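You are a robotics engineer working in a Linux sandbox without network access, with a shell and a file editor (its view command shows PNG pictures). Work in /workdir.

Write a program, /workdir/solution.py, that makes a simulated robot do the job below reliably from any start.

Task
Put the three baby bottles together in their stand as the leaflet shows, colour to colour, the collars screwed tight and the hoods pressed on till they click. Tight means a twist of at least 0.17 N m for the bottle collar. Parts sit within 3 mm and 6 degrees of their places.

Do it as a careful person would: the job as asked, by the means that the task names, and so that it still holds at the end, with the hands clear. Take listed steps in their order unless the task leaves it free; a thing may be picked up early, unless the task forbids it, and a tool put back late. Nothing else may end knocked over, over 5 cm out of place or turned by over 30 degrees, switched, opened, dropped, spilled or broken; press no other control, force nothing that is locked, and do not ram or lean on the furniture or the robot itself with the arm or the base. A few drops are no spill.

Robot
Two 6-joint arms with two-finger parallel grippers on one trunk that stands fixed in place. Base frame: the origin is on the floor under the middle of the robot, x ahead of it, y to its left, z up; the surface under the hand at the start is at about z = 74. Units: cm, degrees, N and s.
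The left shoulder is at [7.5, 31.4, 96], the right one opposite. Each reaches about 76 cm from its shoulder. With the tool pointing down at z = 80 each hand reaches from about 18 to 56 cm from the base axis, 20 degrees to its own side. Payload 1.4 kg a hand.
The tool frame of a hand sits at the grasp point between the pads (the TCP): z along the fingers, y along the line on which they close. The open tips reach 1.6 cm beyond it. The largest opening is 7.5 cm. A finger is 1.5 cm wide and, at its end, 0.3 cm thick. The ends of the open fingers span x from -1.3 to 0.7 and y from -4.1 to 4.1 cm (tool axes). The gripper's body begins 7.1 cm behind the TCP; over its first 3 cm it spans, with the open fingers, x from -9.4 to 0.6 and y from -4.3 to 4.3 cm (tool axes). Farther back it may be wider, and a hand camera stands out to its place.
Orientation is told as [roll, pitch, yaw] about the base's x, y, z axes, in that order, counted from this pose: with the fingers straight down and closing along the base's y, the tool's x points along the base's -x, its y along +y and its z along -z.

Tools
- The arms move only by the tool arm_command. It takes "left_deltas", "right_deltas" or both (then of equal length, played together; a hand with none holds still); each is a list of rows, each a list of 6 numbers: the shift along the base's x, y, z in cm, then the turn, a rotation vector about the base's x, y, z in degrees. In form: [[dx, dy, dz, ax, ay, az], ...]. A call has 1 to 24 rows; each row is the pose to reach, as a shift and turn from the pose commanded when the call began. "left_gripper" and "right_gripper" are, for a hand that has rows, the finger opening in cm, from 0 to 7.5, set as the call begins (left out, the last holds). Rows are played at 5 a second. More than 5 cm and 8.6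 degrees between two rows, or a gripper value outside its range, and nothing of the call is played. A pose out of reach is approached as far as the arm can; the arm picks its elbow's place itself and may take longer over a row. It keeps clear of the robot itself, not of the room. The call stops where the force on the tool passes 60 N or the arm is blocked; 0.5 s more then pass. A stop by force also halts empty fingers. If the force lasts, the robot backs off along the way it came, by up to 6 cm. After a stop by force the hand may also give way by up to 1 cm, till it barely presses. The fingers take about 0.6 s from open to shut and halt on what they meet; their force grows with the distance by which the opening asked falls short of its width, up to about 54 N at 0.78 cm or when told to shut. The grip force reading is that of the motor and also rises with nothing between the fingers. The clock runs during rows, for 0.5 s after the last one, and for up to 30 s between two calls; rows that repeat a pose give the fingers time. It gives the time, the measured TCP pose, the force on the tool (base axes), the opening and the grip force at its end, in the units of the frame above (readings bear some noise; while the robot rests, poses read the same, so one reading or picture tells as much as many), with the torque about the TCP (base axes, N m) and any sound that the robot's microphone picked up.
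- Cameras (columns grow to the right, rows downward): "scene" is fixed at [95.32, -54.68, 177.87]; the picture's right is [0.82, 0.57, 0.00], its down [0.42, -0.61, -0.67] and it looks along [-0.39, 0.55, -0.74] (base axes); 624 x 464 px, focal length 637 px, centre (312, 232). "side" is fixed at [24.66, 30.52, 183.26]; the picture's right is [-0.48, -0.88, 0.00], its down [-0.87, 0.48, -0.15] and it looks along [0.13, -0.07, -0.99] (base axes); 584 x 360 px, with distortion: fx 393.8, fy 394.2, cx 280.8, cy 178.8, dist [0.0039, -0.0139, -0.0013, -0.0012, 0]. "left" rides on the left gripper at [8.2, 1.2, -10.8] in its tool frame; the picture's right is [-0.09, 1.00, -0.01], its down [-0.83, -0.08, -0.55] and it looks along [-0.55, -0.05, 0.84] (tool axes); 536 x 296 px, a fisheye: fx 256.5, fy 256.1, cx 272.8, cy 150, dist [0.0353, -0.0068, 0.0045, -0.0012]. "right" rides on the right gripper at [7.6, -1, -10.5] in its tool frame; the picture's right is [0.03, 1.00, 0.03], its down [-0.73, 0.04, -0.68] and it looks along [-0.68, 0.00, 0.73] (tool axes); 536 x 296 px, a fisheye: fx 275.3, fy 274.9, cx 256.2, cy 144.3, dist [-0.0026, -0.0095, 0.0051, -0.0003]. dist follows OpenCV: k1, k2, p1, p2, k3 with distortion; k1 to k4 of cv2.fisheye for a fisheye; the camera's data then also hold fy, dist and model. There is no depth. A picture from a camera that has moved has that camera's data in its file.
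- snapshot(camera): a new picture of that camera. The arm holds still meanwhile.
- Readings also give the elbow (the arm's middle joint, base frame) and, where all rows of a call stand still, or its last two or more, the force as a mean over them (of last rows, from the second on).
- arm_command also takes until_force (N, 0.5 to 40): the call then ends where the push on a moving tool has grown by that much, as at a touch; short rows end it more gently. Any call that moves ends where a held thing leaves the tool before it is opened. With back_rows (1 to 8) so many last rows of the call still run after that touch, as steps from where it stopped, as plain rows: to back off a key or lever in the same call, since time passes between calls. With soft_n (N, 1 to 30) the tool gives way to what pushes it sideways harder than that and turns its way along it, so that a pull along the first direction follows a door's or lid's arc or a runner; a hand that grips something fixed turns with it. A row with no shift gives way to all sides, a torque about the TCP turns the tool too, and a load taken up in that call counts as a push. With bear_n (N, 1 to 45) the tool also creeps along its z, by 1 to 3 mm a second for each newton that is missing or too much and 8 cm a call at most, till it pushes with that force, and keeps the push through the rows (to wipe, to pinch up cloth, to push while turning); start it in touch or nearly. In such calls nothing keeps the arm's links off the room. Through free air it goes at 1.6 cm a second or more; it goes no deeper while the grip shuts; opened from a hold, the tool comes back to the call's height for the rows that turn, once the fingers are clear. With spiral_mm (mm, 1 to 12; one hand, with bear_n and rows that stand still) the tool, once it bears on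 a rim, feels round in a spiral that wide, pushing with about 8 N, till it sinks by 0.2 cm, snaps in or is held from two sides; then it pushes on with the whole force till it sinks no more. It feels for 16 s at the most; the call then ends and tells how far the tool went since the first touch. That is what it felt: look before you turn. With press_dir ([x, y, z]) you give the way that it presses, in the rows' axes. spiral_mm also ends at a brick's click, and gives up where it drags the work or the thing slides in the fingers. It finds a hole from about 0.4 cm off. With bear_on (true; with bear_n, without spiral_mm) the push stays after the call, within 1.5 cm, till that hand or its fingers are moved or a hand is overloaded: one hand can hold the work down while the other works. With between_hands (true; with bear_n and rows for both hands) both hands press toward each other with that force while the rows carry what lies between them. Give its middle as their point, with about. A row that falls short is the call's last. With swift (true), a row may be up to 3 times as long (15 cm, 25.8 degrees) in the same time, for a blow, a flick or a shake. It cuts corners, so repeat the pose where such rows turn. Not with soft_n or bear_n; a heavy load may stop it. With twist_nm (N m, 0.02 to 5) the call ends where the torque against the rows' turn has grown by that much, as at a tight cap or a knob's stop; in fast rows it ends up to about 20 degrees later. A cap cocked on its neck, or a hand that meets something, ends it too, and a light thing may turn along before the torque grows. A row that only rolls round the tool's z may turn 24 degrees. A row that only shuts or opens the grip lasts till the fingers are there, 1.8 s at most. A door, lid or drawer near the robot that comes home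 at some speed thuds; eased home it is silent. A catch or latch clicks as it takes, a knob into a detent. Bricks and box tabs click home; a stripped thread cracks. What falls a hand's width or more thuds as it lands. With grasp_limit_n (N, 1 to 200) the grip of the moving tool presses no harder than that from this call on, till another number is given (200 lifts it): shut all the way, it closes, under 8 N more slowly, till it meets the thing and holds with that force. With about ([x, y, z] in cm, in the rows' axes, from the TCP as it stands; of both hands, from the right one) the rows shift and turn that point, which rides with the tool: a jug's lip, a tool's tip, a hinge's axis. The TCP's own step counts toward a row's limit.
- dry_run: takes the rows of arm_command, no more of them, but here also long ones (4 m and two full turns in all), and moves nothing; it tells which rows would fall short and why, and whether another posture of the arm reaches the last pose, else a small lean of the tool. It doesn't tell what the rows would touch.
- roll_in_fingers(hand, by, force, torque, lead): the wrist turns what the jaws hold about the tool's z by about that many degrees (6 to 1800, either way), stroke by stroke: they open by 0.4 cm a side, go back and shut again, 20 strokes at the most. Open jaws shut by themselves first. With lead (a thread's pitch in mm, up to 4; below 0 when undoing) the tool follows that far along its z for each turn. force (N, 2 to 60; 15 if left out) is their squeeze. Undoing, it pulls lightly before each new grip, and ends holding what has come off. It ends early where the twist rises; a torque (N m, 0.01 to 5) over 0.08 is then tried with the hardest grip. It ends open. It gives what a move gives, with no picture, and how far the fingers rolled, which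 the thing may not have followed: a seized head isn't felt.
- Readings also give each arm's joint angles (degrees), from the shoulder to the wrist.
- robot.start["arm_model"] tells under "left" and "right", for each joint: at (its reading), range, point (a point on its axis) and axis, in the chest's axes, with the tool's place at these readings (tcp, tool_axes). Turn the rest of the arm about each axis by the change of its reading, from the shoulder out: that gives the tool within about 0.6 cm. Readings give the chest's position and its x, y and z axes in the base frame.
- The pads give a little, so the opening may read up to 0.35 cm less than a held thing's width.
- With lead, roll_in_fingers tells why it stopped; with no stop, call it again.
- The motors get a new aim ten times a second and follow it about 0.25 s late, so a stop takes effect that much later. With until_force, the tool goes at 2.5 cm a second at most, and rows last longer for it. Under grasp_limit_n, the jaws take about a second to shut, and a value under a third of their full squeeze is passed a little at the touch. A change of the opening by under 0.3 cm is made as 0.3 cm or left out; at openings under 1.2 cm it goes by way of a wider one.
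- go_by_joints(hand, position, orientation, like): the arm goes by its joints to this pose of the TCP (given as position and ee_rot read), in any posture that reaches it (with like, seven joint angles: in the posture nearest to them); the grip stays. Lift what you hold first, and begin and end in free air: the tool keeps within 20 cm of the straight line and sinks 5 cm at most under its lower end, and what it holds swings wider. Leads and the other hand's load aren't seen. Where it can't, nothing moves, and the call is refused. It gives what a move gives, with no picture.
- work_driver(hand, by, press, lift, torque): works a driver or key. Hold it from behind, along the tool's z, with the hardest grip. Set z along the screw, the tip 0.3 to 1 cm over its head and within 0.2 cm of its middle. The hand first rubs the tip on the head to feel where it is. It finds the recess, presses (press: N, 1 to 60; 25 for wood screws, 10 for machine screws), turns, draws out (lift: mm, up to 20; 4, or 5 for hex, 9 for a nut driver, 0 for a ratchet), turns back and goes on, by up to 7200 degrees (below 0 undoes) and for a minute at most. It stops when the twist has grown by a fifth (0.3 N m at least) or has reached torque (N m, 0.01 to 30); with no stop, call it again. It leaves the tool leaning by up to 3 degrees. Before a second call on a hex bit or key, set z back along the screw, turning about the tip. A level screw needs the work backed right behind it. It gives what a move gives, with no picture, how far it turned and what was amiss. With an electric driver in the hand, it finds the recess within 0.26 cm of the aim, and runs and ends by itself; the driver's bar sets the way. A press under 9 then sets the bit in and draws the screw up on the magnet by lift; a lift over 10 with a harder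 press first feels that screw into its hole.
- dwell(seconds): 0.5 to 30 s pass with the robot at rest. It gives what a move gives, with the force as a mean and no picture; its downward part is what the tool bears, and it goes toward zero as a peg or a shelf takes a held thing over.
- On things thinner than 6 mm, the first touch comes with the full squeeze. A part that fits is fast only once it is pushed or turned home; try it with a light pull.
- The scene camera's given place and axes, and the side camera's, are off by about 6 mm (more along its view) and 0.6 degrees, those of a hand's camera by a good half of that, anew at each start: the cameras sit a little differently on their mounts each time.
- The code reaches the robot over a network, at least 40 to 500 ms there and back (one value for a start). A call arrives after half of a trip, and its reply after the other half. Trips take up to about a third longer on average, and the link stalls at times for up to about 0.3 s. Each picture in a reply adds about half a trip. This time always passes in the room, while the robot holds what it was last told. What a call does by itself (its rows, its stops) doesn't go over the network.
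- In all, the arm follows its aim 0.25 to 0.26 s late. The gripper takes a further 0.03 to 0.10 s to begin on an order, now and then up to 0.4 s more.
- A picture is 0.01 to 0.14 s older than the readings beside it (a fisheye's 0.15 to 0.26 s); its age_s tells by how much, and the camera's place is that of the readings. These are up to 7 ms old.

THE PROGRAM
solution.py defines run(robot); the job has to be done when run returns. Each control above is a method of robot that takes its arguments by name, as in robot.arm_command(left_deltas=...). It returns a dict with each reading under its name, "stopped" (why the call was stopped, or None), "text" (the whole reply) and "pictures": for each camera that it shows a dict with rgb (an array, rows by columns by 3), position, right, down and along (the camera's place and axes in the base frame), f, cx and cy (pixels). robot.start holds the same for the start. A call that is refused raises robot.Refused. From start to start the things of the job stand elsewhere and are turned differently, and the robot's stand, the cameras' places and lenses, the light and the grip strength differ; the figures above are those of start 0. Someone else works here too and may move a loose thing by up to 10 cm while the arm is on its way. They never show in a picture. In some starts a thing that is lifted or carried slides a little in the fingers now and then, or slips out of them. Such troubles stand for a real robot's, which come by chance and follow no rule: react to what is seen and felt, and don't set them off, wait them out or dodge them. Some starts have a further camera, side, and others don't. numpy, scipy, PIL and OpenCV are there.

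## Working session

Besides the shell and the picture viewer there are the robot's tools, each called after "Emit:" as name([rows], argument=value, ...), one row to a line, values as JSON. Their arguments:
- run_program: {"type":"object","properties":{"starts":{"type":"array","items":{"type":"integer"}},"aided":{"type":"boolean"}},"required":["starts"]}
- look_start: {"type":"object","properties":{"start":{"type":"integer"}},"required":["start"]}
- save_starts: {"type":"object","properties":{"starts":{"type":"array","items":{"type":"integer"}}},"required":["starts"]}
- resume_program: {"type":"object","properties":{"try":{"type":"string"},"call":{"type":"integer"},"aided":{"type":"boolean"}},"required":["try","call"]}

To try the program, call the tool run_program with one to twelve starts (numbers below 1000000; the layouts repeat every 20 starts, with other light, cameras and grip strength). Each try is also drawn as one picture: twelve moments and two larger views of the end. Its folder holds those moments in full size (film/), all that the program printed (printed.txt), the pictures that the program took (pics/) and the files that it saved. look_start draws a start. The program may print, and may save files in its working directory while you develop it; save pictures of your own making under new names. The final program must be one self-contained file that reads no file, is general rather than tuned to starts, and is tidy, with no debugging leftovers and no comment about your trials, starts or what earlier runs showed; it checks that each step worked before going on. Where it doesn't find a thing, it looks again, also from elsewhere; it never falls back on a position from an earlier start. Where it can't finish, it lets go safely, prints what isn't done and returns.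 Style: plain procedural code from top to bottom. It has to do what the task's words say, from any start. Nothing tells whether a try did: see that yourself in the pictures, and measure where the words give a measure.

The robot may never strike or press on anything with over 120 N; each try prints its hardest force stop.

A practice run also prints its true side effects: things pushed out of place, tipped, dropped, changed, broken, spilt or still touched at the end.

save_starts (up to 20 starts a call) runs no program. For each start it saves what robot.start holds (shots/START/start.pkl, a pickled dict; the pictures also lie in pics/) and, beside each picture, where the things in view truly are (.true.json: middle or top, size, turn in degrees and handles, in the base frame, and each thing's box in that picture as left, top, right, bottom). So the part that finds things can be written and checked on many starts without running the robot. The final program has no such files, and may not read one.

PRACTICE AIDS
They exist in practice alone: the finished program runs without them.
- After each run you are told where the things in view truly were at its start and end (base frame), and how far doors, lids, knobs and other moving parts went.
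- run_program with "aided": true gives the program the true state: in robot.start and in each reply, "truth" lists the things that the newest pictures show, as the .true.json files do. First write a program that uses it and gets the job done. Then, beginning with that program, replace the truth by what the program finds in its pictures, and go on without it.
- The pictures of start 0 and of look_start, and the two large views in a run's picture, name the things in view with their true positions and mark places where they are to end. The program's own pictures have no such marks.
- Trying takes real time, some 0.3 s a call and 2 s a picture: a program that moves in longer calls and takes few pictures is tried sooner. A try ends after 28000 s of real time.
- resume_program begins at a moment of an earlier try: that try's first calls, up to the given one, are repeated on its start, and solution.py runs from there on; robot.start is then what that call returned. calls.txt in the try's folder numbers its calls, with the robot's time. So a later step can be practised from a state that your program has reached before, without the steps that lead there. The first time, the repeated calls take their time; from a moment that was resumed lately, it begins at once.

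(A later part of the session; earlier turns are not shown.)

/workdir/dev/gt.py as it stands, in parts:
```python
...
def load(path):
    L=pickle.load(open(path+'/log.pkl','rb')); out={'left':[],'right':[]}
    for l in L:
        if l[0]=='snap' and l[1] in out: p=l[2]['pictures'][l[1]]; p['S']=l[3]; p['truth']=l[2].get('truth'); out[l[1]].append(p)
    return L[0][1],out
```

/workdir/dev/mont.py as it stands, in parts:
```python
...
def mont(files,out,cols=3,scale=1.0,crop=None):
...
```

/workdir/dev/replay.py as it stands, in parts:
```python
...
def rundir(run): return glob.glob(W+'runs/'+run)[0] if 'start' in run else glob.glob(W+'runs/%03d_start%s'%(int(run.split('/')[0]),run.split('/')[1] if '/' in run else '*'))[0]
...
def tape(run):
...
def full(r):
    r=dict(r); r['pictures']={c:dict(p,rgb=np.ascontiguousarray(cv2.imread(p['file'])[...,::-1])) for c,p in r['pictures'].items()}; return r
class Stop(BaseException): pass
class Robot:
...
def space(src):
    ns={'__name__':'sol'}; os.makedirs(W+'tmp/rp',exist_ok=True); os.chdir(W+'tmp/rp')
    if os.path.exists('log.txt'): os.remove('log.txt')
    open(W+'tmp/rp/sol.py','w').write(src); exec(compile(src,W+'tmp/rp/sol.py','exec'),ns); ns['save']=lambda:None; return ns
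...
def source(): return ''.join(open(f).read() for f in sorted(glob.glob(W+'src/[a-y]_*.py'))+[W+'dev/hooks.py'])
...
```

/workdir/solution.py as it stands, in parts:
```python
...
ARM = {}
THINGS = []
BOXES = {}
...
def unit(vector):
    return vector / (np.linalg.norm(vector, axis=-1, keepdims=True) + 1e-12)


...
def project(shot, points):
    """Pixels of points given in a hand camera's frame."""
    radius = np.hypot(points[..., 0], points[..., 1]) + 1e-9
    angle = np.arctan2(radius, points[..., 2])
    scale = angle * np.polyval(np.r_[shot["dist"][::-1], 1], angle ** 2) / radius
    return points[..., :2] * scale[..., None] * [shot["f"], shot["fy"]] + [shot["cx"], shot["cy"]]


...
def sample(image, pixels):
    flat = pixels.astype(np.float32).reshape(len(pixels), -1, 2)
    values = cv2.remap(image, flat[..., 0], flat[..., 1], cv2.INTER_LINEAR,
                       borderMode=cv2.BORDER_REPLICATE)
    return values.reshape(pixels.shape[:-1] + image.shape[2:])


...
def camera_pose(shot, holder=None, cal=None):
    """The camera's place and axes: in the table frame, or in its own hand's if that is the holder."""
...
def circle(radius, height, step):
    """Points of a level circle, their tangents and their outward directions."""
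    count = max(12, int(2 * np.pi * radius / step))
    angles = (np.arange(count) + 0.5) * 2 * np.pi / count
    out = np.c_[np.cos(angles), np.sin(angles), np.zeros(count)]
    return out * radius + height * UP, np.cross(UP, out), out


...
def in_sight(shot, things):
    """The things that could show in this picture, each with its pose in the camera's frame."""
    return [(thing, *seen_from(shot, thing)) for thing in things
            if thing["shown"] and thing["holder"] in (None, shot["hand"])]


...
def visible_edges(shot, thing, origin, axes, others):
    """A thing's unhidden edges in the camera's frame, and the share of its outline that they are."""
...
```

```bash
cd /workdir && cat src/g_work.py
```

```text
# ================================================================ taking and setting down

def name(thing):
    return "the %s %s" % (thing["colour"], thing["kind"])


def the_stand():
    return next(thing for thing in THINGS if thing["kind"] == "stand")


def placed_parts():
    return [thing for stack in STACKS.values() for thing in stack]


def seat(colour, kind):
    """Where a part belongs: over the hole of that colour, in line with the parts already there."""
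    stand = the_stand()
    hole = stand["at"] + stand["axes"][:, 0] * stand["holes"][colour]
    below = [thing for thing in STACKS[colour] if not thing["holder"] and thing["kind"] != kind]
    tops = [thing["at"] + thing["axes"][:, 2] * (SEAT["vent"] - SEAT[thing["kind"]]) for thing in below]
    centre = hole if not tops else np.mean(tops[1:], axis=0) if kind == "collar" else tops[-1]
    return np.r_[centre[:2], SEAT[kind]]


def restack(colour):
    """Take the parts of a hole to stand upright in it again, wherever its play has left them."""
    stack = STACKS[colour]
    STACKS[colour] = []
    hole = seat(colour, "bottle")
    STACKS[colour] = stack
    for thing in stack:
        put_thing(thing, np.r_[hole[:2], SEAT[thing["kind"]]], np.eye(3), [0.05, 0.05, 0.05, 0.008, 0.008, 0])
    loosen(stack, hole, [0.13, 0.13, 0.02, 0.006, 0.006, 0])
    loosen([the_stand()] + placed_parts(), the_stand()["at"], [0.05, 0.05, 0, 0, 0, 0.003])


def take_hold(hand, thing, yaw, pitch):
    """From close by: put the open jaws around a part and shut them on it."""
    _, width, _, opening, force = GRIP[thing["kind"]]
    go(hand, *grasp_pose(thing, yaw, pitch), speed=1.5)
    look(hand)
    if thing["seen"] is False:
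        raise Trouble("%s is not between the jaws" % name(thing))
    settle(hand, *grasp_pose(thing, yaw, pitch), 0.15)
    set_jaws(hand, opening, force, rows=8)
    if abs(jaw_width(hand) - width) > (0.9 if thing["kind"] in ("teat", "hood") else 0.45):
        raise Trouble("the jaws did not shut on %s" % name(thing))
    grip = grip_of(thing, hand_pose(hand))
    along = grip["axes"][:, 2]
    put_thing(thing, grip["at"] * [1, 0, 1], swing(along, unit(along * [1, 0, 1])) @ grip["axes"],
              [0.1, 0.08, 0.1, 0.012, 0.02, 0.012], hand)
    check_hold(hand, thing)


def check_hold(hand, thing):
    """Look at what the hand holds, and find it anew if it has slid in the fingers."""
    usual = thing.get("usual", 0)
    shot = look(hand)
    if not thing["seen"] or thing["match"] < usual - 0.12:
        for _ in range(2):
            loosen(held_by(hand), PAD, [0.3, 0.03, 0.3, 0.02, 0.1, 0.02])
            thing["seen"] = observe(shot, thing)
    if not thing["seen"]:
        raise Trouble("%s is not in the jaws as it was" % name(thing))
    thing["usual"] = thing["match"]


def pick(hand, thing, yaw, pitch):
    park(OTHER[hand])
    point, axes = grasp_pose(thing, yaw, pitch)
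    back = (6.5 if thing["kind"] == "bottle" else 4.5) * unit(UP - axes[:, 2])
    travel(hand, point + back, axes, GRIP[thing["kind"]][2])
    look(hand)
    if not thing["seen"]:
        raise Trouble("%s is not where it was" % name(thing))
    point, axes = grasp_pose(thing, yaw, pitch)
    settle(hand, point + back, axes, 0.35)
    thing["usual"] = 0
    take_hold(hand, thing, yaw, pitch)
    go(hand, point + lift_height(thing) * UP, axes, speed=1.5)
    check_hold(hand, thing)


def put_down(hand, thing):
    """Stand the held part on a free spot of the table that the left hand reaches with ease."""
    spots = np.array([[x, y, 0.0] for x in range(29, 48, 2) for y in range(-16, 32, 2)])
    free = distances(hand, spots + UP)
    costs = (np.maximum(np.linalg.norm((spots - SHOULDER["left"])[:, :2], axis=1) - 44, 0) / 3
             + np.maximum(7 - free, 0) + np.linalg.norm(spots - world_pose(thing)[0], axis=1) / 30)
    choices = []
    for k in [k for k in np.argsort(costs) if free[k] > 3.8][:30]:
        yaws, hand_costs = yaw_costs(hand, thing, spots[k], lift_height(thing))
        choices.append((costs[k] + hand_costs.min(), k, yaws[hand_costs.argmin()]))
    for cost, k, yaw in sorted(choices):
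        if cost < np.inf and easy_to_take(["left"], {**thing, "at": spots[k], "axes": np.eye(3)}, 22):
            break
    else:
        raise Trouble("there is no free spot for %s" % name(thing))
    travel(hand, *carry_pose(thing, spots[k] + 2.5 * UP, yaw))
    check_hold(hand, thing)
    go(hand, *carry_pose(thing, spots[k], yaw), speed=1.0)
    at = world_pose(thing)[0]
    set_jaws(hand, GRIP[thing["kind"]][2])
    put_thing(thing, at * [1, 1, 0], np.eye(3), [0.2, 0.2, 0.01, 0.002, 0.002, 0])
    rise(hand, lift_height(thing))
    look(hand)


def bring_nearer(thing):
    choices = [(*grasp, hand) for hand in HANDS for grasp in grasps(hand, thing, 54)]
    if not choices:
        raise Trouble("%s is out of reach" % name(thing))
    _, yaw, pitch, hand = min(choices)
    pick(hand, thing, yaw, pitch)
    put_down(hand, thing)


def clear_behind_stand():
    """Bring nearer the small parts that the bottles would be in the way of."""
    for thing in list(THINGS):
        if thing["kind"] in ("teat", "collar", "hood") and not easy_to_take(HANDS, thing, 46):
            bring_nearer(thing)


def fetch(thing, colour):
    """Get a part into the left hand, in a grip with which it can go to its place."""
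    kind = thing["kind"]
    for _ in range(3):
        choices = []
        for cost, yaw, pitch in grasps("left", thing, MOST_PITCH[kind]):
            grip = grip_of(thing, grasp_pose(thing, yaw, pitch))
            yaws, costs = yaw_costs("left", grip, seat(colour, kind), WAY_DOWN[kind][0], STACKS[colour] + [thing])
            if kind == "collar":
                cost += 3 * max(0, 1.6 - np.ptp(widest_sweep(yaws, costs)))
            choices.append((cost + costs.min(), yaw, pitch))
        cost, yaw, pitch = min(choices, default=(np.inf, 0, 0))
        if cost < np.inf:
            return pick("left", thing, yaw, pitch)
        bring_nearer(thing)
    raise Trouble("%s cannot be brought within reach" % name(thing))


MOST_PITCH = {"bottle": 54, "vent": 58, "teat": 30, "collar": 34, "hood": 38}


def lower(thing, colour):
    """Carry the left hand's part over its place and bring it down, lining it up on the way."""
    kind = thing["kind"]
    first, entered, last = WAY_DOWN[kind]
    yaws, costs = yaw_costs("left", thing, seat(colour, kind), first, STACKS[colour])
    if costs.min() == np.inf:
        raise Trouble("%s cannot go to its place in this grip" % name(thing))

    def pose(height):
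        return carry_pose(thing, seat(colour, kind) + height * UP, yaws[costs.argmin()])

    travel("left", *pose(first))
    check_hold("left", thing)
    settle("left", *pose(first), 0.25, thing["at"])
    go("left", *swung_up("left", *pose(entered + 0.3), 0.8), speed=1.2)
    for _ in range(2):
        check_hold("left", thing)
        settle("left", *swung_up("left", *pose(entered), 0.8), 0.08, thing["at"])
    settle("left", *pose(entered), 0.11, thing["at"], SHOULDER_ONLY)
    if last < entered:
        go("left", *pose(last), speed=0.7)


def let_go(thing, colour):
    """Open the left hand on a part that is in its place."""
    set_jaws("left", GRIP[thing["kind"]][2])
    if not any(thing is other for other in STACKS[colour]):
        STACKS[colour].append(thing)
    restack(colour)


def check_seated(thing, colour):
    """Rise from a part that was let go, and see whether it sits as it should."""
    rise("left", min(lift_height(thing) + 1, 6.5))
    loosen([thing], thing["at"], [0.1, 0.1, 0.05, 0.04, 0.04, 0])
    look("left")
    off = thing["at"] - seat(colour, thing["kind"])
    if not thing["seen"] or np.abs(off).max() > 0.4 or thing["axes"][2, 2] < np.cos(np.radians(7)):
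        raise Trouble("%s does not sit in its place" % name(thing))
    restack(colour)


# ================================================================ collars and hoods

def screw_down(collar, colour):
    """Run the held collar down its thread, stroke by stroke, till the bottle turns with it."""
    turned = 0
    for _ in range(18):
        at = np.r_[seat(colour, "collar")[:2], world_pose(collar)[0][2]]
        low, high = widest_sweep(*yaw_costs("left", collar, at, 0, STACKS[colour]))
        yaws = np.arange(hand_yaw("left"), low, -np.radians(6))
        path = [joints_for("left", *carry_pose(collar, at, yaw)) for yaw in yaws]
        path = list(itertools.takewhile(lambda q: q is not None, path))
        play_aims("left", in_rows("left", [bearing_down("left", q, 8) for q in path], 2.0))
        press("left", 0)
        height, pitch = world_pose(collar)[0][2] - SEAT["collar"], grip_pitch(collar)
        if height < 0.8:
            turned += 6 * len(path)
        if turned > 560:
            return
        back = [joints_for("left", *carry_pose(collar, np.r_[at[:2], SEAT["collar"] + height], yaw))
                for yaw in np.arange(hand_yaw("left"), high, np.radians(7))]
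        let_go(collar, colour)
        collar["at"][2] += height
        loosen([collar], collar["at"], [0.05, 0.05, 0.3 if height > 0.8 else 0.1, 0.01, 0.01, 0])
        follow("left", [q for q in back if q is not None])
        collar["usual"] = 0
        take_hold("left", collar, high, pitch)
    raise Trouble("%s does not take its thread" % name(collar))


def brace_pose(foot):
    """The right hand's pose, level, with its jaws deep around a bottle whose foot is here."""
    axes = tool_axes(bearing("right", foot), np.pi / 2)
    return foot + 3.5 * UP + 0.3 * axes[:, 2], axes


def meeting_place(bottle):
    """Where both hands can work on the bottle in the left one: its foot, and the left hand's sweep."""
    points, choices = hand_points("right", 7.5), []
    for foot in map(np.array, itertools.product(range(26, 42, 3), range(6, 34, 4), (10.0, 13.0, 16.0))):
        point, axes = brace_pose(foot)
        cost = sum(pose_cost("right", (point - back * axes[:, 2], axes), 0, points, held_by("left")) for back in (0, 7))
        if cost < np.inf and distances("left", foot[None])[0] > 5:
            choices.append((cost + np.linalg.norm(foot - [30, 20, 10]) / 10, len(choices), foot))
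    for _, _, foot in sorted(choices):
        low, high = widest_sweep(*yaw_costs("left", bottle, foot, 0))
        if high - low > 1.0:
            return foot, low, high
    raise Trouble("there is no room for both hands at %s" % name(bottle))


def twist(bottle, low):
    """Turn the left hand about the bottle in short steps. True once the twist is that of a tight collar."""
    point, axes = hand_pose("left")
    centre, along = world_pose(bottle)
    angle, most, felt = 0, hand_yaw("left") - low, 0
    while angle < most:
        angle += np.radians(3.5 if felt < 0.25 else 1.2)
        spin = turn(-angle * along[:, 2])
        q = joints_for("left", centre + spin @ (point - centre), spin @ axes)
        if q is None:
            break
        play_aims("left", in_rows("left", [q] * 3, 2.0))
        felt = wrench("left")[5]
        if felt > TIGHT:
            take_reading(LINK["robot"].dwell(seconds=1.0))
            if wrench("left")[5] > TIGHT - 0.08:
                return True
    return False


def tighten(collar, colour):
    """The bottle spins in its hole, so lift it by the collar and let the right hand hold it against the twist."""
    bottle, stack = STACKS[colour][0], STACKS[colour]
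    for thing in stack[:3]:
        put_thing(thing, collar["at"] + collar["axes"][:, 2] * (SEAT[thing["kind"]] - SEAT["collar"]),
                  collar["axes"], [0.03, 0.03, 0.05, 0.003, 0.003, 0.003], "left")
    loosen(stack, PAD, [0.03, 0.03, 0.03, 0.02, 0.02, 0.02])
    rise("left", WAY_DOWN["bottle"][0])
    bottle["usual"] = 0
    check_hold("left", bottle)
    foot, low, high = meeting_place(bottle)
    travel("left", *carry_pose(bottle, foot, high))
    check_hold("left", bottle)
    go("left", *carry_pose(bottle, foot, high), within=0.2, lever=bottle["at"])
    point, axes = brace_pose(world_pose(bottle)[0])
    travel("right", point - 7 * axes[:, 2], axes, 7.5)
    settle("right", point - 7 * axes[:, 2], axes, 0.2)
    go("right", point, axes, speed=1.5, within=0.15)
    tight = False
    for stroke in range(7):
        if stroke:
            follow("left", [joints_for("left", *carry_pose(bottle, foot, yaw), 0)
                            for yaw in np.arange(hand_yaw("left"), high, np.radians(7))])
        set_jaws("right", 0, 35, rows=8)
        if abs(jaw_width("right") - GRIP["bottle"][1]) < 0.45:
            tight = twist(bottle, low)
        press("left", 0)
        set_jaws("right", 7.5)
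        if tight:
            break
    go("right", point - 7 * axes[:, 2], axes, speed=2.0)
    park("right")
    loosen(stack, PAD, [0.05, 0.03, 0.05, 0.02, 0.03, 0.02])
    check_hold("left", bottle)
    lower(bottle, colour)
    let_go(collar, colour)
    if not tight:
        raise Trouble("%s did not come tight" % name(collar))


def press_till_click(forces, clicks):
    for force in forces:
        if LINK["clicks"] == clicks:
            press("left", force)
    press("left", 0)


def press_home(hood, colour, clicks):
    """Press on the hood's top with the fingertips, harder and harder, till it clicks."""
    top, tip, points = hood["at"] + PROFILE["hood"][-1, 1] * UP, np.array([0.5, 0, FINGER[0, 0]]), hand_points("left", 2.0)
    poses = [(top - axes @ tip, axes) for axes in
             (tool_axes(bearing("left", top), pitch) for pitch in np.radians(np.arange(10, 50, 4)))]
    costs = [pose_cost("left", pose, 2, points, STACKS[colour]) + k / 3 for k, pose in enumerate(poses)]
    point, axes = poses[np.argmin(costs)]
    go("left", point + 1.2 * UP, axes, opening=2.0)
    go("left", point + 0.3 * UP, axes, within=0.12)
    press_till_click((4, 8, 13, 18, 24, 30, 36, 42, 48, 54), clicks)
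    go("left", point + 2 * UP, axes, speed=1.0)
    set_jaws("left", GRIP["hood"][2])
    restack(colour)
    if LINK["clicks"] == clicks:
        raise Trouble("%s did not click" % name(hood))


# ================================================================ the job

def next_part(kind, colour):
    """The loose part of that kind for a bottle; of the teats, which are all alike, the nearest."""
    loose = [thing for thing in THINGS if thing["kind"] == kind and thing["colour"] in (colour, "tan")
             and not any(thing is other for other in placed_parts())]
    return min(loose, key=lambda thing: (not thing["holder"], np.linalg.norm(thing["at"] - SHOULDER["left"])))


def fit_part(kind, colour):
    thing = next_part(kind, colour)
    if thing["holder"] != "left":
        fetch(thing, colour)
    clicks = LINK["clicks"]
    lower(thing, colour)
    if kind == "collar":
        screw_down(thing, colour)
        tighten(thing, colour)
    else:
        if kind == "hood":
            press_till_click((3, 7, 12, 17, 22), clicks)
        let_go(thing, colour)
    check_seated(thing, colour)
    if kind == "hood" and LINK["clicks"] == clicks:
        press_home(thing, colour, clicks)


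def survey(hand):
    """Pictures of the table from all of a hand's high poses."""
    park(OTHER[hand])
    shots = []
    for pose in SURVEY[hand]:
        travel(hand, *high_pose(hand, *pose), 7.5)
        shots.append(look(hand))
    return shots
```

```bash
cd /workdir && cat dev/hooks.py dev/run_truth.py dev/replay.py dev/mk.sh dev/sum.sh dev/lg.sh dev/ov.py dev/track.py dev/calls.py dev/fake.py dev/mont.py; ls runs; du -sh runs shots; df -h . | tail -1
```

```text
# ---------------- dev hooks
import pickle, time, os, traceback, copy
np.set_printoptions(precision=2,suppress=True,linewidth=200)
KIND={'bottle collar':'collar','bottle hood':'hood','latex teat':'teat','vent tube':'vent','vented baby bottle':'bottle','bottle stand':'stand'}
MID={'collar':1.05,'hood':2.42,'teat':1.9,'vent':-3.6,'bottle':6.1,'stand':1.7}
DEV=dict(n=0,tape=[],depth=0,truth=None,t0=time.time())
def log(*a):
    with open('log.txt','a') as f: print('[%d %.0f]'%(DEV['n'],LINK['now']['t'] if 'now' in LINK else 0)+' '*DEV['depth'],*a,file=f)
def extra(S):
    return [l for l in S['text'].split('\n') if not any(l.startswith(k) for k in ('t:','left_','right_','chest','left joints','right joints'))]
def slim(r):
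    r=dict(r); r['pictures']={c:{k:v for k,v in p.items() if k!='rgb'} for c,p in (r.get('pictures') or {}).items()}; return r
class Tap:
    def __init__(s,r): s._r=r; s.start=r.start; s.Refused=r.Refused; DEV['truth']=r.start.get('truth') or DEV['truth']; DEV['tape'].append(('start',{},slim(r.start),DEV['n']))
    def __getattr__(s,name):
        def f(**k):
            try: r=getattr(s._r,name)(**k)
            except s.Refused as e: log('   !! REFUSED',name,e); DEV['tape'].append((name,k,None,DEV['n'])); raise
            DEV['n']+=1
            DEV['tape'].append((name,k,slim(r),DEV['n']))
            if r.get('truth'): DEV['truth']=r['truth']
            if name!='snapshot' and (r.get('stopped') or extra(r)): log('   !!',name,extra(r))
            return r
        return f
def save(): pickle.dump(DEV['tape'],open('tape.pkl','wb'))
def checkpoint():
    os.makedirs('ck',exist_ok=True); pickle.dump((ARM,THINGS,BELIEF,BOXES,STACKS,{k:slim(v) if k=='now' else v for k,v in LINK.items() if k!='robot'},{k:v for k,v in DEV.items() if k not in('tape','t0')}),open('ck/%d.pkl'%DEV['n'],'wb'))
def restore(blob,robot):
    A,Th,B,X,S,L,D=pickle.loads(blob); ARM.update(A); THINGS.extend(Th); BELIEF.update(B); BOXES.update(X); STACKS.update(S); LINK.update(L); DEV.update(D); DEV['depth']=0
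    LINK['robot']=Tap(robot); LINK['now']=robot.start if 't' in robot.start else LINK['now']
def truth_things():
    T=[t for t in DEV['truth'] if t['name'] in KIND]; cnt={}
    for i,t in enumerate(T):
        k=KIND[t['name']]; cnt[k]=cnt.get(k,-1)+1
        th=dict(kind=k,colour='tan' if k in('teat','stand') else COLOURS[cnt[k]])
        put_thing(th,np.r_[t['centre'][:2],10.05 if k=='vent' else 0],about(2,np.radians(t['yaw'])) if k=='stand' else np.eye(3),[.1,.1,.1 if k=='vent' else .01,.002,.002,.01 if k=='stand' else 0])
        if k=='stand': th['holes']=dict(zip(COLOURS,(-8.5,0,8.5)))
    V=np.array([t['at'] for t in THINGS if t['kind']=='vent']); d=V[V[:,1].argmax()]-V[V[:,1].argmin()]
    BOXES['rack']=(V.mean(0)*[1,1,0],about(2,np.arctan2(d[1],d[0])),RACK_SIZE*[-1,-1,0],RACK_SIZE); log('truth things',len(T))
def tv(th):
    L=[t for t in DEV['truth'] or [] if KIND.get(t['name'])==th['kind']]
    if not L: return None
    a,A=world_pose(th); m=a+A[:,2]*MID[th['kind']]+DEV['z0']*UP; t=min(L,key=lambda t:np.linalg.norm(np.array(t['centre'])-m)); return t,m-t['centre']
def short(th): return th['colour'][0]+th['kind'][:3]
def tr(th):
    a,A=world_pose(th); x=tv(th); s='%s at %s tilt %.1f'%(short(th),a,np.degrees(np.arccos(min(1,A[2,2]))))
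    if x: s+=' err %s truetilt %d'%(x[1],x[0]['tilt'])
    if th['holder']: s+=' inhand %s %.1f'%(th['at'],np.degrees(grip_pitch(th)))
    return s
def state(h):
    p,R=hand_pose(h); n=LINK['now']
    return '%s tcp %s F %s M %s w %.2f g %.1f'%(h,p,n[h+'_force'],n[h+'_moment'],n[h+'_gripper_width'],n[h+'_grip_force'])
def overlay(shot,tag='',sc=2,write=True):
    im=cv2.resize(shot['rgb'][...,::-1],None,fx=sc,fy=sc,interpolation=cv2.INTER_CUBIC); S=in_sight(shot,THINGS)
    for th,o,a in S:
        if unit(o+2*a[:,2])[2]<.3: continue
        for u in project(shot,visible_edges(shot,th,o,a,S)[0]): cv2.circle(im,tuple(np.round((u+.5)*sc-.5).astype(int)),1,{True:(0,0,255),False:(255,0,255),None:(255,255,0)}[th.get('seen')],-1)
    if write:
        os.makedirs('ov',exist_ok=True); cv2.imwrite('ov/%04d_%s%s.jpg'%(DEV['n'],shot['hand'],tag),im,[cv2.IMWRITE_JPEG_QUALITY,90])
    return im
def fmt(x):
    if isinstance(x,dict): return short(x) if 'colour' in x else '{}'
    if isinstance(x,float): return '%.2f'%x
    if isinstance(x,np.ndarray): return str(x) if x.ndim==1 else 'R'
    if isinstance(x,(tuple,list)): return '('+' '.join(map(fmt,x))+')'
    return str(x)
def trace(nm,after=None,ck=False):
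    if nm not in globals(): return
    fn=globals()[nm]
    def f(*a,**k):
        if ck and not DEV.get('replay'): checkpoint(); save()
        log(nm,*map(fmt,a),'real %.0f cpu %.0f'%(time.time()-DEV['t0'],time.process_time()) if ck else ''); DEV['depth']+=1
        try:
            r=fn(*a,**k)
            if after: log('->',after(r,*a))
            return r
        except Trouble as e:
            if not getattr(e,'logged',0): e.logged=1; log('TROUBLE',e,*[tr(x) for x in a if isinstance(x,dict) and 'index' in x])
            raise
        finally: DEV['depth']-=1
    globals()[nm]=f
_look=look
def look(hand,shot=None):
    s=_look(hand,shot)
    if DEV.get('overlay'): overlay(s)
    log('look',hand[0],' '.join('%s:%s%.0f'%(short(t),'' if t['seen'] else 'X',100*t['match']) for t in THINGS if t.get('seen') is not None),*['| '+tr(t) for t in held_by(hand)[:1]])
    return s
trace('fit_part',ck=True)
for nm in ('pick','put_down'): trace(nm,lambda r,h,t,*a:tr(t))
trace('take_hold',lambda r,h,t,*a:tr(t)+' '+state(h))
for nm in ('lower','screw_down','tighten','press_home'): trace(nm,lambda r,t,c,*a:tr(t)+' seat %s '%seat(c,t['kind'])+state('left')+' || '+' '.join('%s%s'%(short(x),tv(x)[1]) for x in STACKS[c] if tv(x)))
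trace('check_seated',lambda r,t,c,*a:tr(t))
trace('twist',lambda r,*a:str(r)+state('left')+state('right'))
trace('meeting_place',lambda r,*a:fmt(r))
trace('survey')
_settle=settle
def settle(hand,point,axes,within,lever=PAD,movable=1):
    def e(): p,R=hand_pose(hand); return p+R@lever-point-axes@lever
    e0,n=e(),DEV['n']; _settle(hand,point,axes,within,lever,movable)
    if DEV['n']>n: log('settle',within,DEV['n']-n,e0,e())
def recover_truth():
    for h in HANDS:
        if held_by(h) and jaw_width(h)>0.5:
            try: check_hold(h,held_by(h)[0]); return
            except Trouble:
                if held_by(h)[0]['kind']!='teat': raise
        for t in held_by(h): put_thing(t,world_pose(t)[0],np.eye(3),[.1]*6)
        set_jaws(h,7.5)
        if hand_pose(h)[0][2]<22:
            try: rise(h,5)
            except Trouble: pass
        park(h)
    LINK['robot'].snapshot(camera='scene')
    placed=[t for s in STACKS.values() for t in s]
    for kind in SEAT:
        T=[t for t in DEV['truth'] if KIND.get(t['name'])==kind]; M=[t for t in THINGS if t['kind']==kind]
        if len(T)!=3: log('only',len(T),kind); continue
        for t,m in zip(T,M):
            if m['shown'] and not any(m is p for p in placed) and np.linalg.norm(m['at'][:2]-t['centre'][:2])>.5:
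                log('MOVED',short(m),m['at'],'->',t['centre'],t['tilt'])
                if t['tilt']>10 or abs(t['centre'][2]-DEV['z0']-MID[kind]-(10.05 if kind=='vent' else 0))>.4:
                    log('FALLEN'); m['shown']=False; m['at']=np.array([200.,0,0]); DEV['skip']=DEV.get('skip',[])+[DEV['colour']]; continue
                put_thing(m,np.r_[t['centre'][:2],10.05 if kind=='vent' else 0],np.eye(3),[.1,.1,.01,.002,.002,0])
def run(robot):
  try:
    DEV['overlay']=False
    if 'STATE' in globals():
        import base64,zlib; restore(zlib.decompress(base64.b64decode(STATE)),robot)
    else:
        begin(Tap(robot)); DEV['z0']=[t for t in DEV['truth'] if t['name']=='bottle stand'][0]['foot_top_z'][0]; truth_things()
        for h in HANDS: observe_fingers(take_shot(h))
        for t in THINGS: t['shown']=t['kind'] in ('stand','hood','collar')
        for h in HANDS: park(OTHER[h]); travel(h,*high_pose(h,*SURVEY[h][4])); look(h)
        for t in THINGS: t['shown']=True
        survey('left'); survey('right'); clear_behind_stand()
    for kind in SEAT:
        for colour in COLOURS:
            for k in range(3):
                try:
                    DEV['colour']=colour
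                    if colour not in DEV.get('skip',[]) and not any(t['kind']==kind for t in STACKS[colour]): fit_part(kind,colour)
                    break
                except Trouble:
                    recover_truth()
            else: raise Trouble('gave up')
    park('left'); log('DONE real %.0f'%(time.time()-DEV['t0']))
  except Exception: log(traceback.format_exc()[-600:])
  finally: save()
"""state_at(run,n): replay the run's own solution.py up to (not including) call n; load(blob) gives a namespace of the present sources with that state."""
import sys,os,pickle,glob,cv2,numpy as np,base64,zlib
sys.path.insert(0,'/workdir/dev')
from mont import mont
W='/workdir/'
def rundir(run): return glob.glob(W+'runs/'+run)[0] if 'start' in run else glob.glob(W+'runs/%03d_start%s'%(int(run.split('/')[0]),run.split('/')[1] if '/' in run else '*'))[0]
_T={}
def tape(run):
    d=rundir(run)
    if d not in _T:
        T=pickle.load(open(d+'/tape.pkl','rb')); F=sorted(glob.glob(d+'/pics/*.png'),key=lambda f:int(os.path.basename(f).split('_')[0]))
        for name,k,r,n in T:
            for c,p in ((r or {}).get('pictures') or {}).items():
                f=next((f for f in F if f.endswith('_%s.png'%c)),None)
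                if f: F.remove(f); p['file']=f
        _T[d]=T
    return _T[d]
def full(r):
    r=dict(r); r['pictures']={c:dict(p,rgb=np.ascontiguousarray(cv2.imread(p['file'])[...,::-1])) for c,p in r['pictures'].items()}; return r
class Stop(BaseException): pass
class Robot:
    class Refused(Exception): pass
    def __init__(s,T,stop,i=0): s.T=T; s.i=i; s.stop=stop; s.start={**[t[2] for t in T[:i+1] if t[2] and 't' in t[2]][-1],**full(T[i][2])}
    def __getattr__(s,name):
        def f(**k):
            if s.i+1>=len(s.T) or s.T[s.i+1][3]>=s.stop: raise Stop()
            s.i+=1; nm,kk,r,n=s.T[s.i]
            if nm!=name: print('DIVERGED at',n,nm,name); raise Stop()
            if r is None: raise s.Refused('refused')
            return full(r)
        return f
def space(src):
    ns={'__name__':'sol'}; os.makedirs(W+'tmp/rp',exist_ok=True); os.chdir(W+'tmp/rp')
    if os.path.exists('log.txt'): os.remove('log.txt')
    open(W+'tmp/rp/sol.py','w').write(src); exec(compile(src,W+'tmp/rp/sol.py','exec'),ns); ns['save']=lambda:None; return ns
def state_at(run,n):
    d=rundir(run); T=tape(run); ns=space(open(d+'/solution.py').read()); i=0
    cks=[c for c in sorted(int(os.path.basename(f)[:-4]) for f in glob.glob(d+'/ck/*.pkl')) if c<n]
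    if cks: ns['STATE']=base64.b64encode(zlib.compress(open(d+'/ck/%d.pkl'%cks[-1],'rb').read())); i=max(j for j,t in enumerate(T) if t[3]==cks[-1] and t[2])
    ck=ns['checkpoint']; ns['checkpoint']=lambda:None; ns['overlay']=lambda *a,**k:None
    try: ns['run'](Robot(T,n,i))
    except Stop: pass
    ck(); return open('ck/%d.pkl'%ns['DEV']['n'],'rb').read()
def source(): return ''.join(open(f).read() for f in sorted(glob.glob(W+'src/[a-y]_*.py'))+[W+'dev/hooks.py'])
def at(run,n,stop=10**9):
    """present sources, with the state just before call n; the robot replays from there"""
    blob=state_at(run,n); T=tape(run); ns=space(source()); i=max(j for j,t in enumerate(T) if t[3]==n-1 and t[2]); ns['restore'](blob,Robot(T,stop,i)); ns['DEV']['overlay']=False; ns['DEV']['replay']=True
    return type('NS',(),{'__getattr__':lambda s,k:ns[k],'ns':ns})()
if __name__=='__main__':
    # replay.py RUN N -> tmp/state.py for resume_program(call=N)
    open(W+'tmp/state.py','w').write('STATE=%r\n'%base64.b64encode(zlib.compress(state_at(sys.argv[1],int(sys.argv[2])+1))))
#!/bin/bash
cd /workdir; cat src/[a-y]_*.py dev/hooks.py "$@" > solution.py; python3 -c "import ast;ast.parse(open('solution.py').read())"
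#!/bin/bash
# sum.sh RUN: troubles per start
for d in $(ls -dv /workdir/runs/$(printf %03d $1)_start*); do echo "== ${d##*/}"; grep "TROUBLE\|MOVED\|DONE\|heard\|REFUSED\|FALLEN\|Error\|NOTE" $d/log.txt | grep -v "heard: snap'\]" | sed 's/; the commanded pose is now the measured one//; s/truetilt/tt/' | cut -c1-${2:-170} | head -${3:-8}; done
#!/bin/bash
# lg.sh RUN/START FROM TO [WIDTH]
awk -v a=$2 -v b=$3 '{n=substr($1,2)+0} n>=a&&n<=b' /workdir/runs/$(printf %03d ${1%/*})_start${1#*/}/log.txt | sed 's/truetilt/tt/g; s/; the commanded pose is now the measured one//; s/  */ /g' | cut -c1-${4:-200}
import sys; sys.path.insert(0,'/workdir/dev')
from replay import *
# ov.py RUN:N ... : overlays of those looks with the present sources -> tmp/m.jpg
ims=[]
for a in sys.argv[1:]:
    run,n=a.split(':'); n=int(n); s=at(run,n); h=[t for t in tape(run) if t[3]==n][0][1]['camera']
    im=s.overlay(s.look(h),sc=1.5,write=False); cv2.putText(im,a,(3,14),0,.5,(0,0,255),1); ims.append(im)
mont(ims,'/workdir/tmp/m.jpg',2)
import sys; sys.path.insert(0,'/workdir/dev')
from replay import *
# track.py RUN FROM TO NAME [X Y]: truth changes of the named thing nearest X Y
last=None; at=np.array(list(map(float,sys.argv[5:7]))) if len(sys.argv)>5 else None
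for name,k,r,n in tape(sys.argv[1]):
    if r and r.get('truth') and int(sys.argv[2])<=n<=int(sys.argv[3]):
        L=[t for t in r['truth'] if t['name'].endswith(sys.argv[4])]
        if at is not None: L=sorted(L,key=lambda t:np.linalg.norm(t['centre'][:2]-at))[:1]; L=[t for t in L if np.linalg.norm(t['centre'][:2]-at)<4]
        v=[(t['centre'],t['yaw'],t['tilt']) for t in L]
        if v and v!=last: print(n,*v,end='; '); last=v
print()
import sys; sys.path.insert(0,'/workdir/dev')
from replay import *
np.set_printoptions(precision=2,suppress=True,linewidth=200)
for name,k,r,n in tape(sys.argv[1]):
    if int(sys.argv[2])<=n<=int(sys.argv[3]):
        if name=='snapshot' or not r: print(n,name,k); continue
        h=sys.argv[4] if len(sys.argv)>4 else 'right' if 'right_deltas' in k or k.get('hand')=='right' else 'left'
        print(n,'%.1f'%r['t'],name[:3],h[0],' '.join('%s=%s'%(a[:8],'%dx%s'%(len(v),np.array(v[-1])) if 'deltas' in a else v) for a,v in k.items() if a not in('position','orientation','like','hand')),'| p',r[h+'_position'],'F',r[h+'_force'],'M',r[h+'_moment'],'w',r[h+'_gripper_width'],'g',r[h+'_grip_force'],r.get('heard') or '',(r['stopped'] or '')[:60])
# kinematic stand-in: checks planning offline on a saved start (no pictures)
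import sys,os,pickle,json,numpy as np
os.makedirs('/workdir/tmp/fake',exist_ok=True)
def go(s):
    os.chdir('/workdir'); ns={'__name__':'sol'}; exec(compile(open('solution.py').read(),'/workdir/solution.py','exec'),ns); Rot=ns['Rotation']
    S=pickle.load(open(f'shots/{s}/start.pkl','rb')); T=[]
    import glob
    L=[json.load(open(f))['things'] for f in glob.glob(f'shots/{s}/pics/*.true.json')]; T=[t for t in max(L,key=lambda l:sum(t['name'] in ns['KIND'] for t in l))]
    for l in L: T+=[t for t in l if not any(t.get('centre')==u.get('centre') for u in T)]
    S['truth']=T; os.chdir('tmp/fake')
    if os.path.exists('log.txt'): os.remove('log.txt')
    now={k:v for k,v in S.items() if k not in('pictures','truth')}; now['text']='t:'; now['stopped']=None
    class R:
        start=S; Refused=type('Refused',(Exception,),{})
        def arm_command(s,**k):
            now.pop('heard',None)
            for h in ('left','right'):
                if h+'_deltas' in k:
                    rows=np.array(k[h+'_deltas']); assert len(rows)<=24; A=np.vstack([np.zeros(6),rows]); Rs=Rot.from_rotvec(A[:,3:],degrees=True)
                    assert np.linalg.norm(np.diff(A[:,:3],axis=0),axis=1).max()<5 and np.degrees((Rs[1:]*Rs[:-1].inv()).magnitude()).max()<8.6
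                    now[h+'_position']=list(np.array(now[h+'_position'])+rows[-1,:3]); now[h+'_ee_rot']=list((Rs[-1]*Rot.from_euler('xyz',now[h+'_ee_rot'],degrees=True)).as_euler('xyz',degrees=True)); now['t']+=len(rows)*.2+.7
                    if h+'_gripper' in k:
                        g=k[h+'_gripper']
                        if g==0:
                            p=ns['hand_pose'](h)[0]; th=min([t for t in ns['THINGS'] if t['kind']!='stand'],key=lambda t:np.linalg.norm(ns['world_pose'](t)[0]+[0,0,ns['GRIP'][t['kind']][0]+1.6]-p)); g=ns['GRIP'][th['kind']][1]
                        now[h+'_gripper_width']=g
            now['left_moment']=[0,0,.6]
            if abs(now['left_gripper_width']-2)<.01 and ns['hand_pose']('left')[0][2]<18.5: now['heard']='snap'
            return dict(now)
        def dwell(s,**k): return dict(now)
    def _look(h,shot=None):
        for t in ns['THINGS']:
            t['seen']=True; t['match']=1
            if t['kind']=='stand': ns['BOXES']['stand']=(t['at'],t['axes'],ns['STAND_SIZE']*[-1,-1,0],ns['STAND_SIZE'])
    ns['look']=_look; ns['take_shot']=lambda h:None; ns['observe_fingers']=lambda s:None; ns['DEAD_BAND']=ns['DEAD_BAND']*0; ns['checkpoint']=ns['save']=lambda:None
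    bd=ns['bearing_down']; ns['bearing_down']=lambda h,q,f: bd(h,q,f) if now['left_gripper_width']==2 else q
    ns['run'](R()); os.rename('log.txt',f'log{s}.txt'); L=open(f'log{s}.txt').read().split('\n')
    print(s,' '.join('%s%s:%.0f'%(l.split()[3][0].upper(),l.split()[4],np.degrees(float(l.split()[6]))) for l in L if ' pick ' in l)); print('   ',[l for l in L if 'TROUBLE' in l],L[-2] if 'DONE' in L[-2] else '\n'.join(L[-9:]))
for s in sys.argv[1:]: go(int(s))
import cv2,sys,numpy as np,glob,os
def mont(files,out,cols=3,scale=1.0,crop=None):
    ims=[]
    for f in files:
        i=cv2.imread(f) if isinstance(f,str) else f
        if crop: i=i[crop[1]:crop[3],crop[0]:crop[2]]
        i=cv2.resize(i,None,fx=scale,fy=scale,interpolation=cv2.INTER_CUBIC)
        if isinstance(f,str): cv2.putText(i,os.path.basename(f)[:-4],(3,14),0,0.5,(0,0,255),1)
        ims.append(i)
    h=max(i.shape[0] for i in ims); w=max(i.shape[1] for i in ims)
    rows=(len(ims)+cols-1)//cols
    M=np.zeros((rows*h,cols*w,3),np.uint8)
    for k,i in enumerate(ims): M[k//cols*h:k//cols*h+i.shape[0],k%cols*w:k%cols*w+i.shape[1]]=i
    cv2.imwrite(out,M)
if __name__=='__main__':
    mont(sys.argv[4:],sys.argv[1],int(sys.argv[2]),float(sys.argv[3]))
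003_start0
004_start0
004_start1
004_start5
005_start15
006_start10
006_start17
006_start3
006_start7
007_start0
008_start0
009_start0
010_start0
011_start0
012_start0
013_start0
014_start0
015_start0
016_start0
017_start0
018_start0
019_start0
020_start0
022_start0
022_start1
023_start0
024_start0
024_start1
024_start2
025_start1
026_start0
026_start1
026_start2
027_start10
027_start11
027_start14
027_start2
027_start3
027_start4
027_start5
027_start6
027_start7
027_start9
1.2G	runs
86M	shots
/dev/vda        252G  2.7G   79G   4% /
```

View /workdir/start0/pics/000_scene.png

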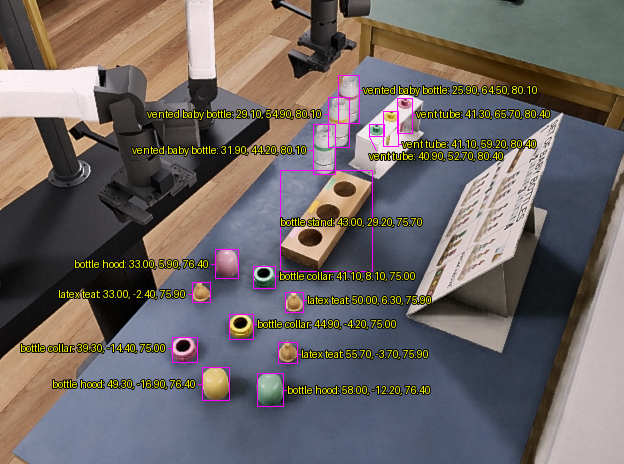

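```bash
cd /workdir && cat > dev/survey_data.py <<'EOF'
"""cache the survey shots of the aided runs: tmp/sv/RUN_S.pkl = (start, [(hand, reply, play, opening)], truth)"""
import sys; sys.path.insert(0,'/workdir/dev')
from replay import *
os.makedirs(W+'tmp/sv',exist_ok=True)
for run in sys.argv[1:]:
    T=tape(run); print(run,[(n,k['camera'][0]) for name,k,r,n in T[:60] if name=='snapshot'][:19])
EOF
python3 dev/survey_data.py 27/4 26/0 26/1; ls runs/027_start4/pics | head -30; python3 - <<'EOF'
import sys; sys.path.insert(0,'/workdir/dev')
from replay import *
T=tape('27/4'); F=[list(r['pictures'].values())[0]['file'] for name,k,r,n in T[:60] if name=='snapshot'][4:17]
mont(F,'/workdir/tmp/m.jpg',3,0.8)
EOF
```

```text
27/4 [(1, 'l'), (2, 'r'), (4, 'l'), (7, 'r'), (10, 'l'), (12, 'l'), (14, 'l'), (16, 'l'), (18, 'l'), (20, 'l'), (22, 'l'), (25, 'r'), (27, 'r'), (29, 'r'), (31, 'r'), (33, 'r'), (35, 'r'), (38, 'l'), (40, 'l')]
26/0 [(1, 'l'), (2, 'r'), (5, 'l'), (8, 'r'), (11, 'l'), (13, 'l'), (15, 'l'), (17, 'l'), (19, 'l'), (21, 'l'), (23, 'l'), (26, 'r'), (28, 'r'), (30, 'r'), (32, 'r'), (34, 'r'), (36, 'r'), (39, 'l'), (41, 'l')]
26/1 [(1, 'l'), (2, 'r'), (5, 'l'), (8, 'r'), (11, 'l'), (13, 'l'), (15, 'l'), (17, 'l'), (19, 'l'), (21, 'l'), (23, 'l'), (26, 'r'), (28, 'r'), (30, 'r'), (32, 'r'), (34, 'r'), (36, 'r'), (39, 'l'), (41, 'l')]
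000_left.json
000_left.png
000_right.json
000_right.png
000_scene.json
000_scene.png
000_side.json
000_side.png
001_left.json
001_left.png
002_right.json
002_right.png
004_left.json
004_left.png
008_right.json
008_right.png
012_left.json
012_left.png
014_left.json
014_left.png
017_left.json
017_left.png
019_left.json
019_left.png
022_left.json
022_left.png
024_left.json
024_left.png
026_left.json
026_left.png
```

View /workdir/tmp/m.jpg

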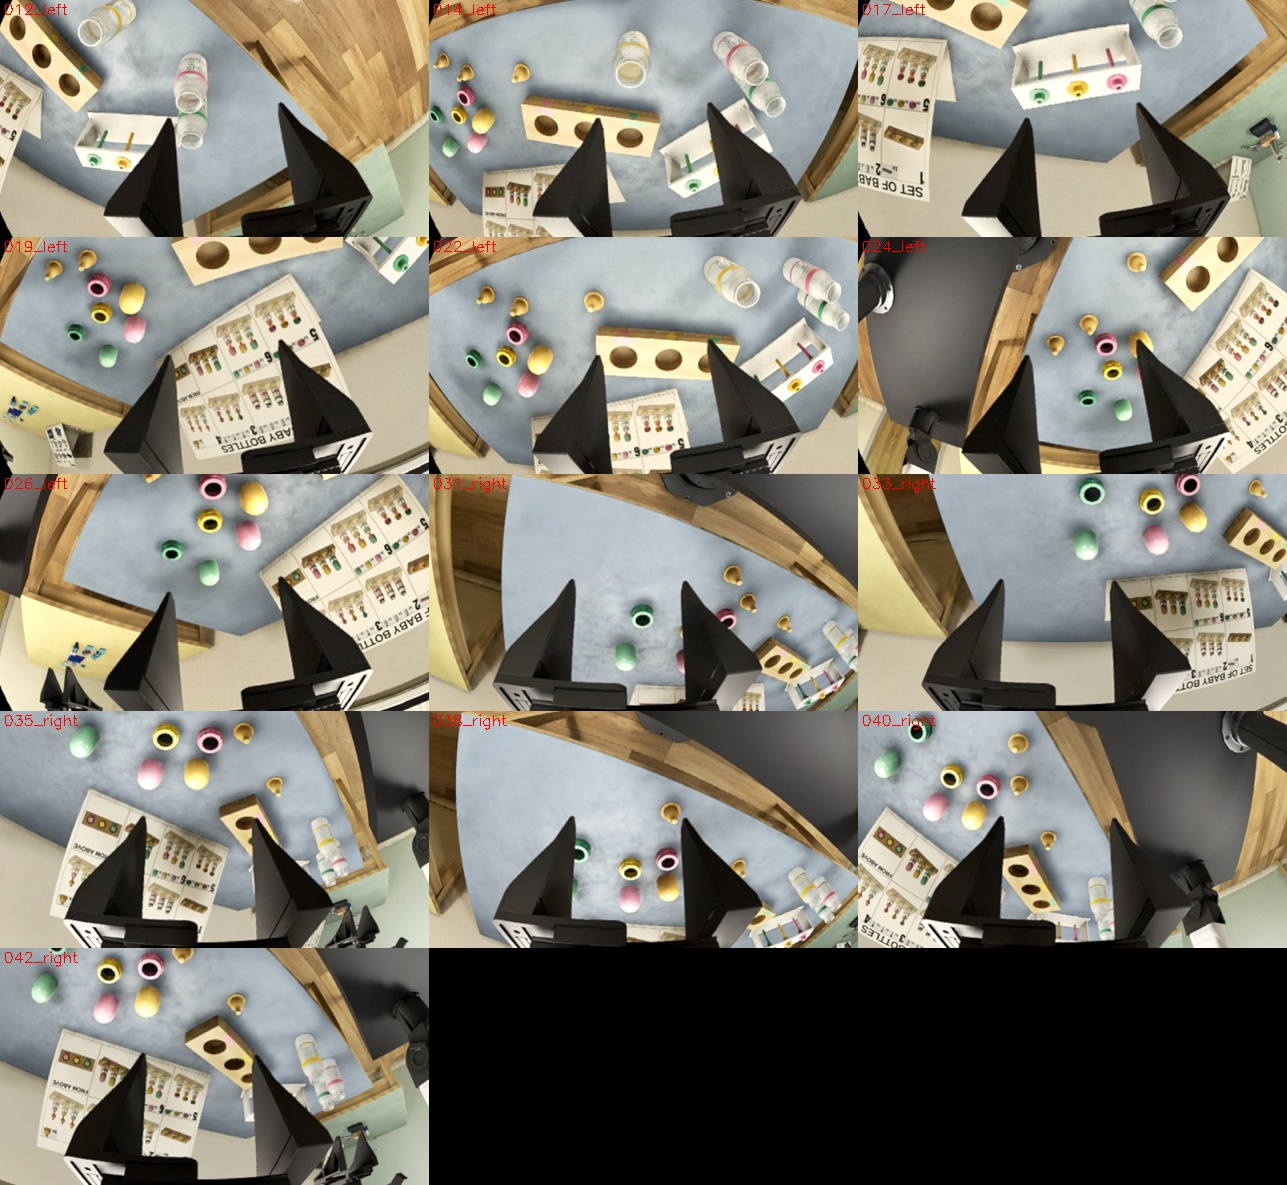

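```bash
cd /workdir && cat > dev/survey_data.py <<'EOF'
"""cache the survey shots of the aided runs: tmp/sv/RUN_S.pkl = (start, shots, calibrated ARM, THINGS)"""
import sys; sys.path.insert(0,'/workdir/dev')
from replay import *
os.makedirs(W+'tmp/sv',exist_ok=True)
for run in sys.argv[1:]:
    d=rundir(run); T=tape(run); ns=space(open(d+'/solution.py').read()); ns['checkpoint']=lambda:None; ns['overlay']=lambda *a,**k:None
    shots=[]; dv=ns['develop']
    def develop(s): shots.append(dict(s)); return dv(s)
    ns['develop']=develop
    def stop(): raise Stop()
    ns['clear_behind_stand']=stop
    R=Robot(T,10**9)
    try: ns['run'](R)
    except Stop: pass
    print(run,len(shots))
    pickle.dump((R.start,shots[:2]+shots[-13:],ns['ARM'],ns['THINGS'],ns['BOXES']),open(W+'tmp/sv/%s.pkl'%run.split('/')[1],'wb'))
EOF
python3 dev/survey_data.py 26/0 26/1 27/{2,3,4,5,6,7,9,10,11,14}
cat > tmp/cs.py <<'EOF'
import sys; sys.path.insert(0,'/workdir/dev')
from replay import *
ns=space(source()); globals().update(ns)
PAINT={'hood':(1.9,4.2),'collar':(1.8,2.08),'teat':(1.0,2.0),'vent':(1.1,0.3),'bottle':(2.56,7.95)}
rows=[]
for f in sorted(glob.glob(W+'tmp/sv/*.pkl')):
    st,shots,A,Th,B=pickle.load(open(f,'rb')); ARM.update(A); THINGS[:]=Th; BOXES.update(B)
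    for s in shots[2:]:
        develop(s); S=in_sight(s,THINGS); p,ax=camera_pose(s)
        g=np.array([[x,y,0] for x in range(26,60,2) for y in range(-25,65,2)]); c=(g-p)@ax; u=np.round(project(s,c)).astype(int); ok=(u>=0).all(1)&(u<[536,296]).all(1); u=u[ok]; u=u[s['free'][u[:,1],u[:,0]]]
        tab=np.median(s['lab'][u[:,1],u[:,0]],0); rows.append(('table','blue',tab,tab))
        for t,o,a in S:
            if t['kind']=='stand' or unit(o)[2]<.52 or visible_edges(s,t,o,a,S)[3]<.9: continue
            eye=p-t['at']; 
            if t['kind']=='bottle' and np.hypot(*eye[:2])<10: continue
            an=np.arctan2(eye[1],eye[0])+np.linspace(-1,1,7); r,h=PAINT[t['kind']]
            P=t['at']+np.c_[r*np.cos(an),r*np.sin(an),an*0+h]
            rows.append((t['kind'],t['colour'],np.median(sample(s['lab'],project(s,(P-p)@ax)),0),tab))
ims=[]
for k in ['table']+list(PAINT):
    im=np.full((360,360,3),255,np.uint8); cv2.line(im,(180,0),(180,360),(0,0,0)); cv2.line(im,(0,260),(360,260),(0,0,0))
    for rr in (10,20,40): cv2.circle(im,(180,260),3*rr,(200,200,200))
    for kk,c,v,tab in rows:
        if kk==k: cv2.circle(im,(int(180+3*v[1]),int(260-3*v[2])),2,dict(blue=(255,0,0),green=(0,160,0),yellow=(0,180,220),pink=(200,0,255),tan=(0,80,160))[c],-1)
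    cv2.putText(im,k,(3,14),0,.5,(0,0,0)); ims.append(im)
mont(ims,W+'tmp/m.png',3)
EOF
python3 tmp/cs.py
```

```text
26/0 17
26/1 17
27/2 17
27/3 17
27/4 17
27/5 17
27/6 17
27/7 17
27/9 17
27/10 17
27/11 17
27/14 17
```

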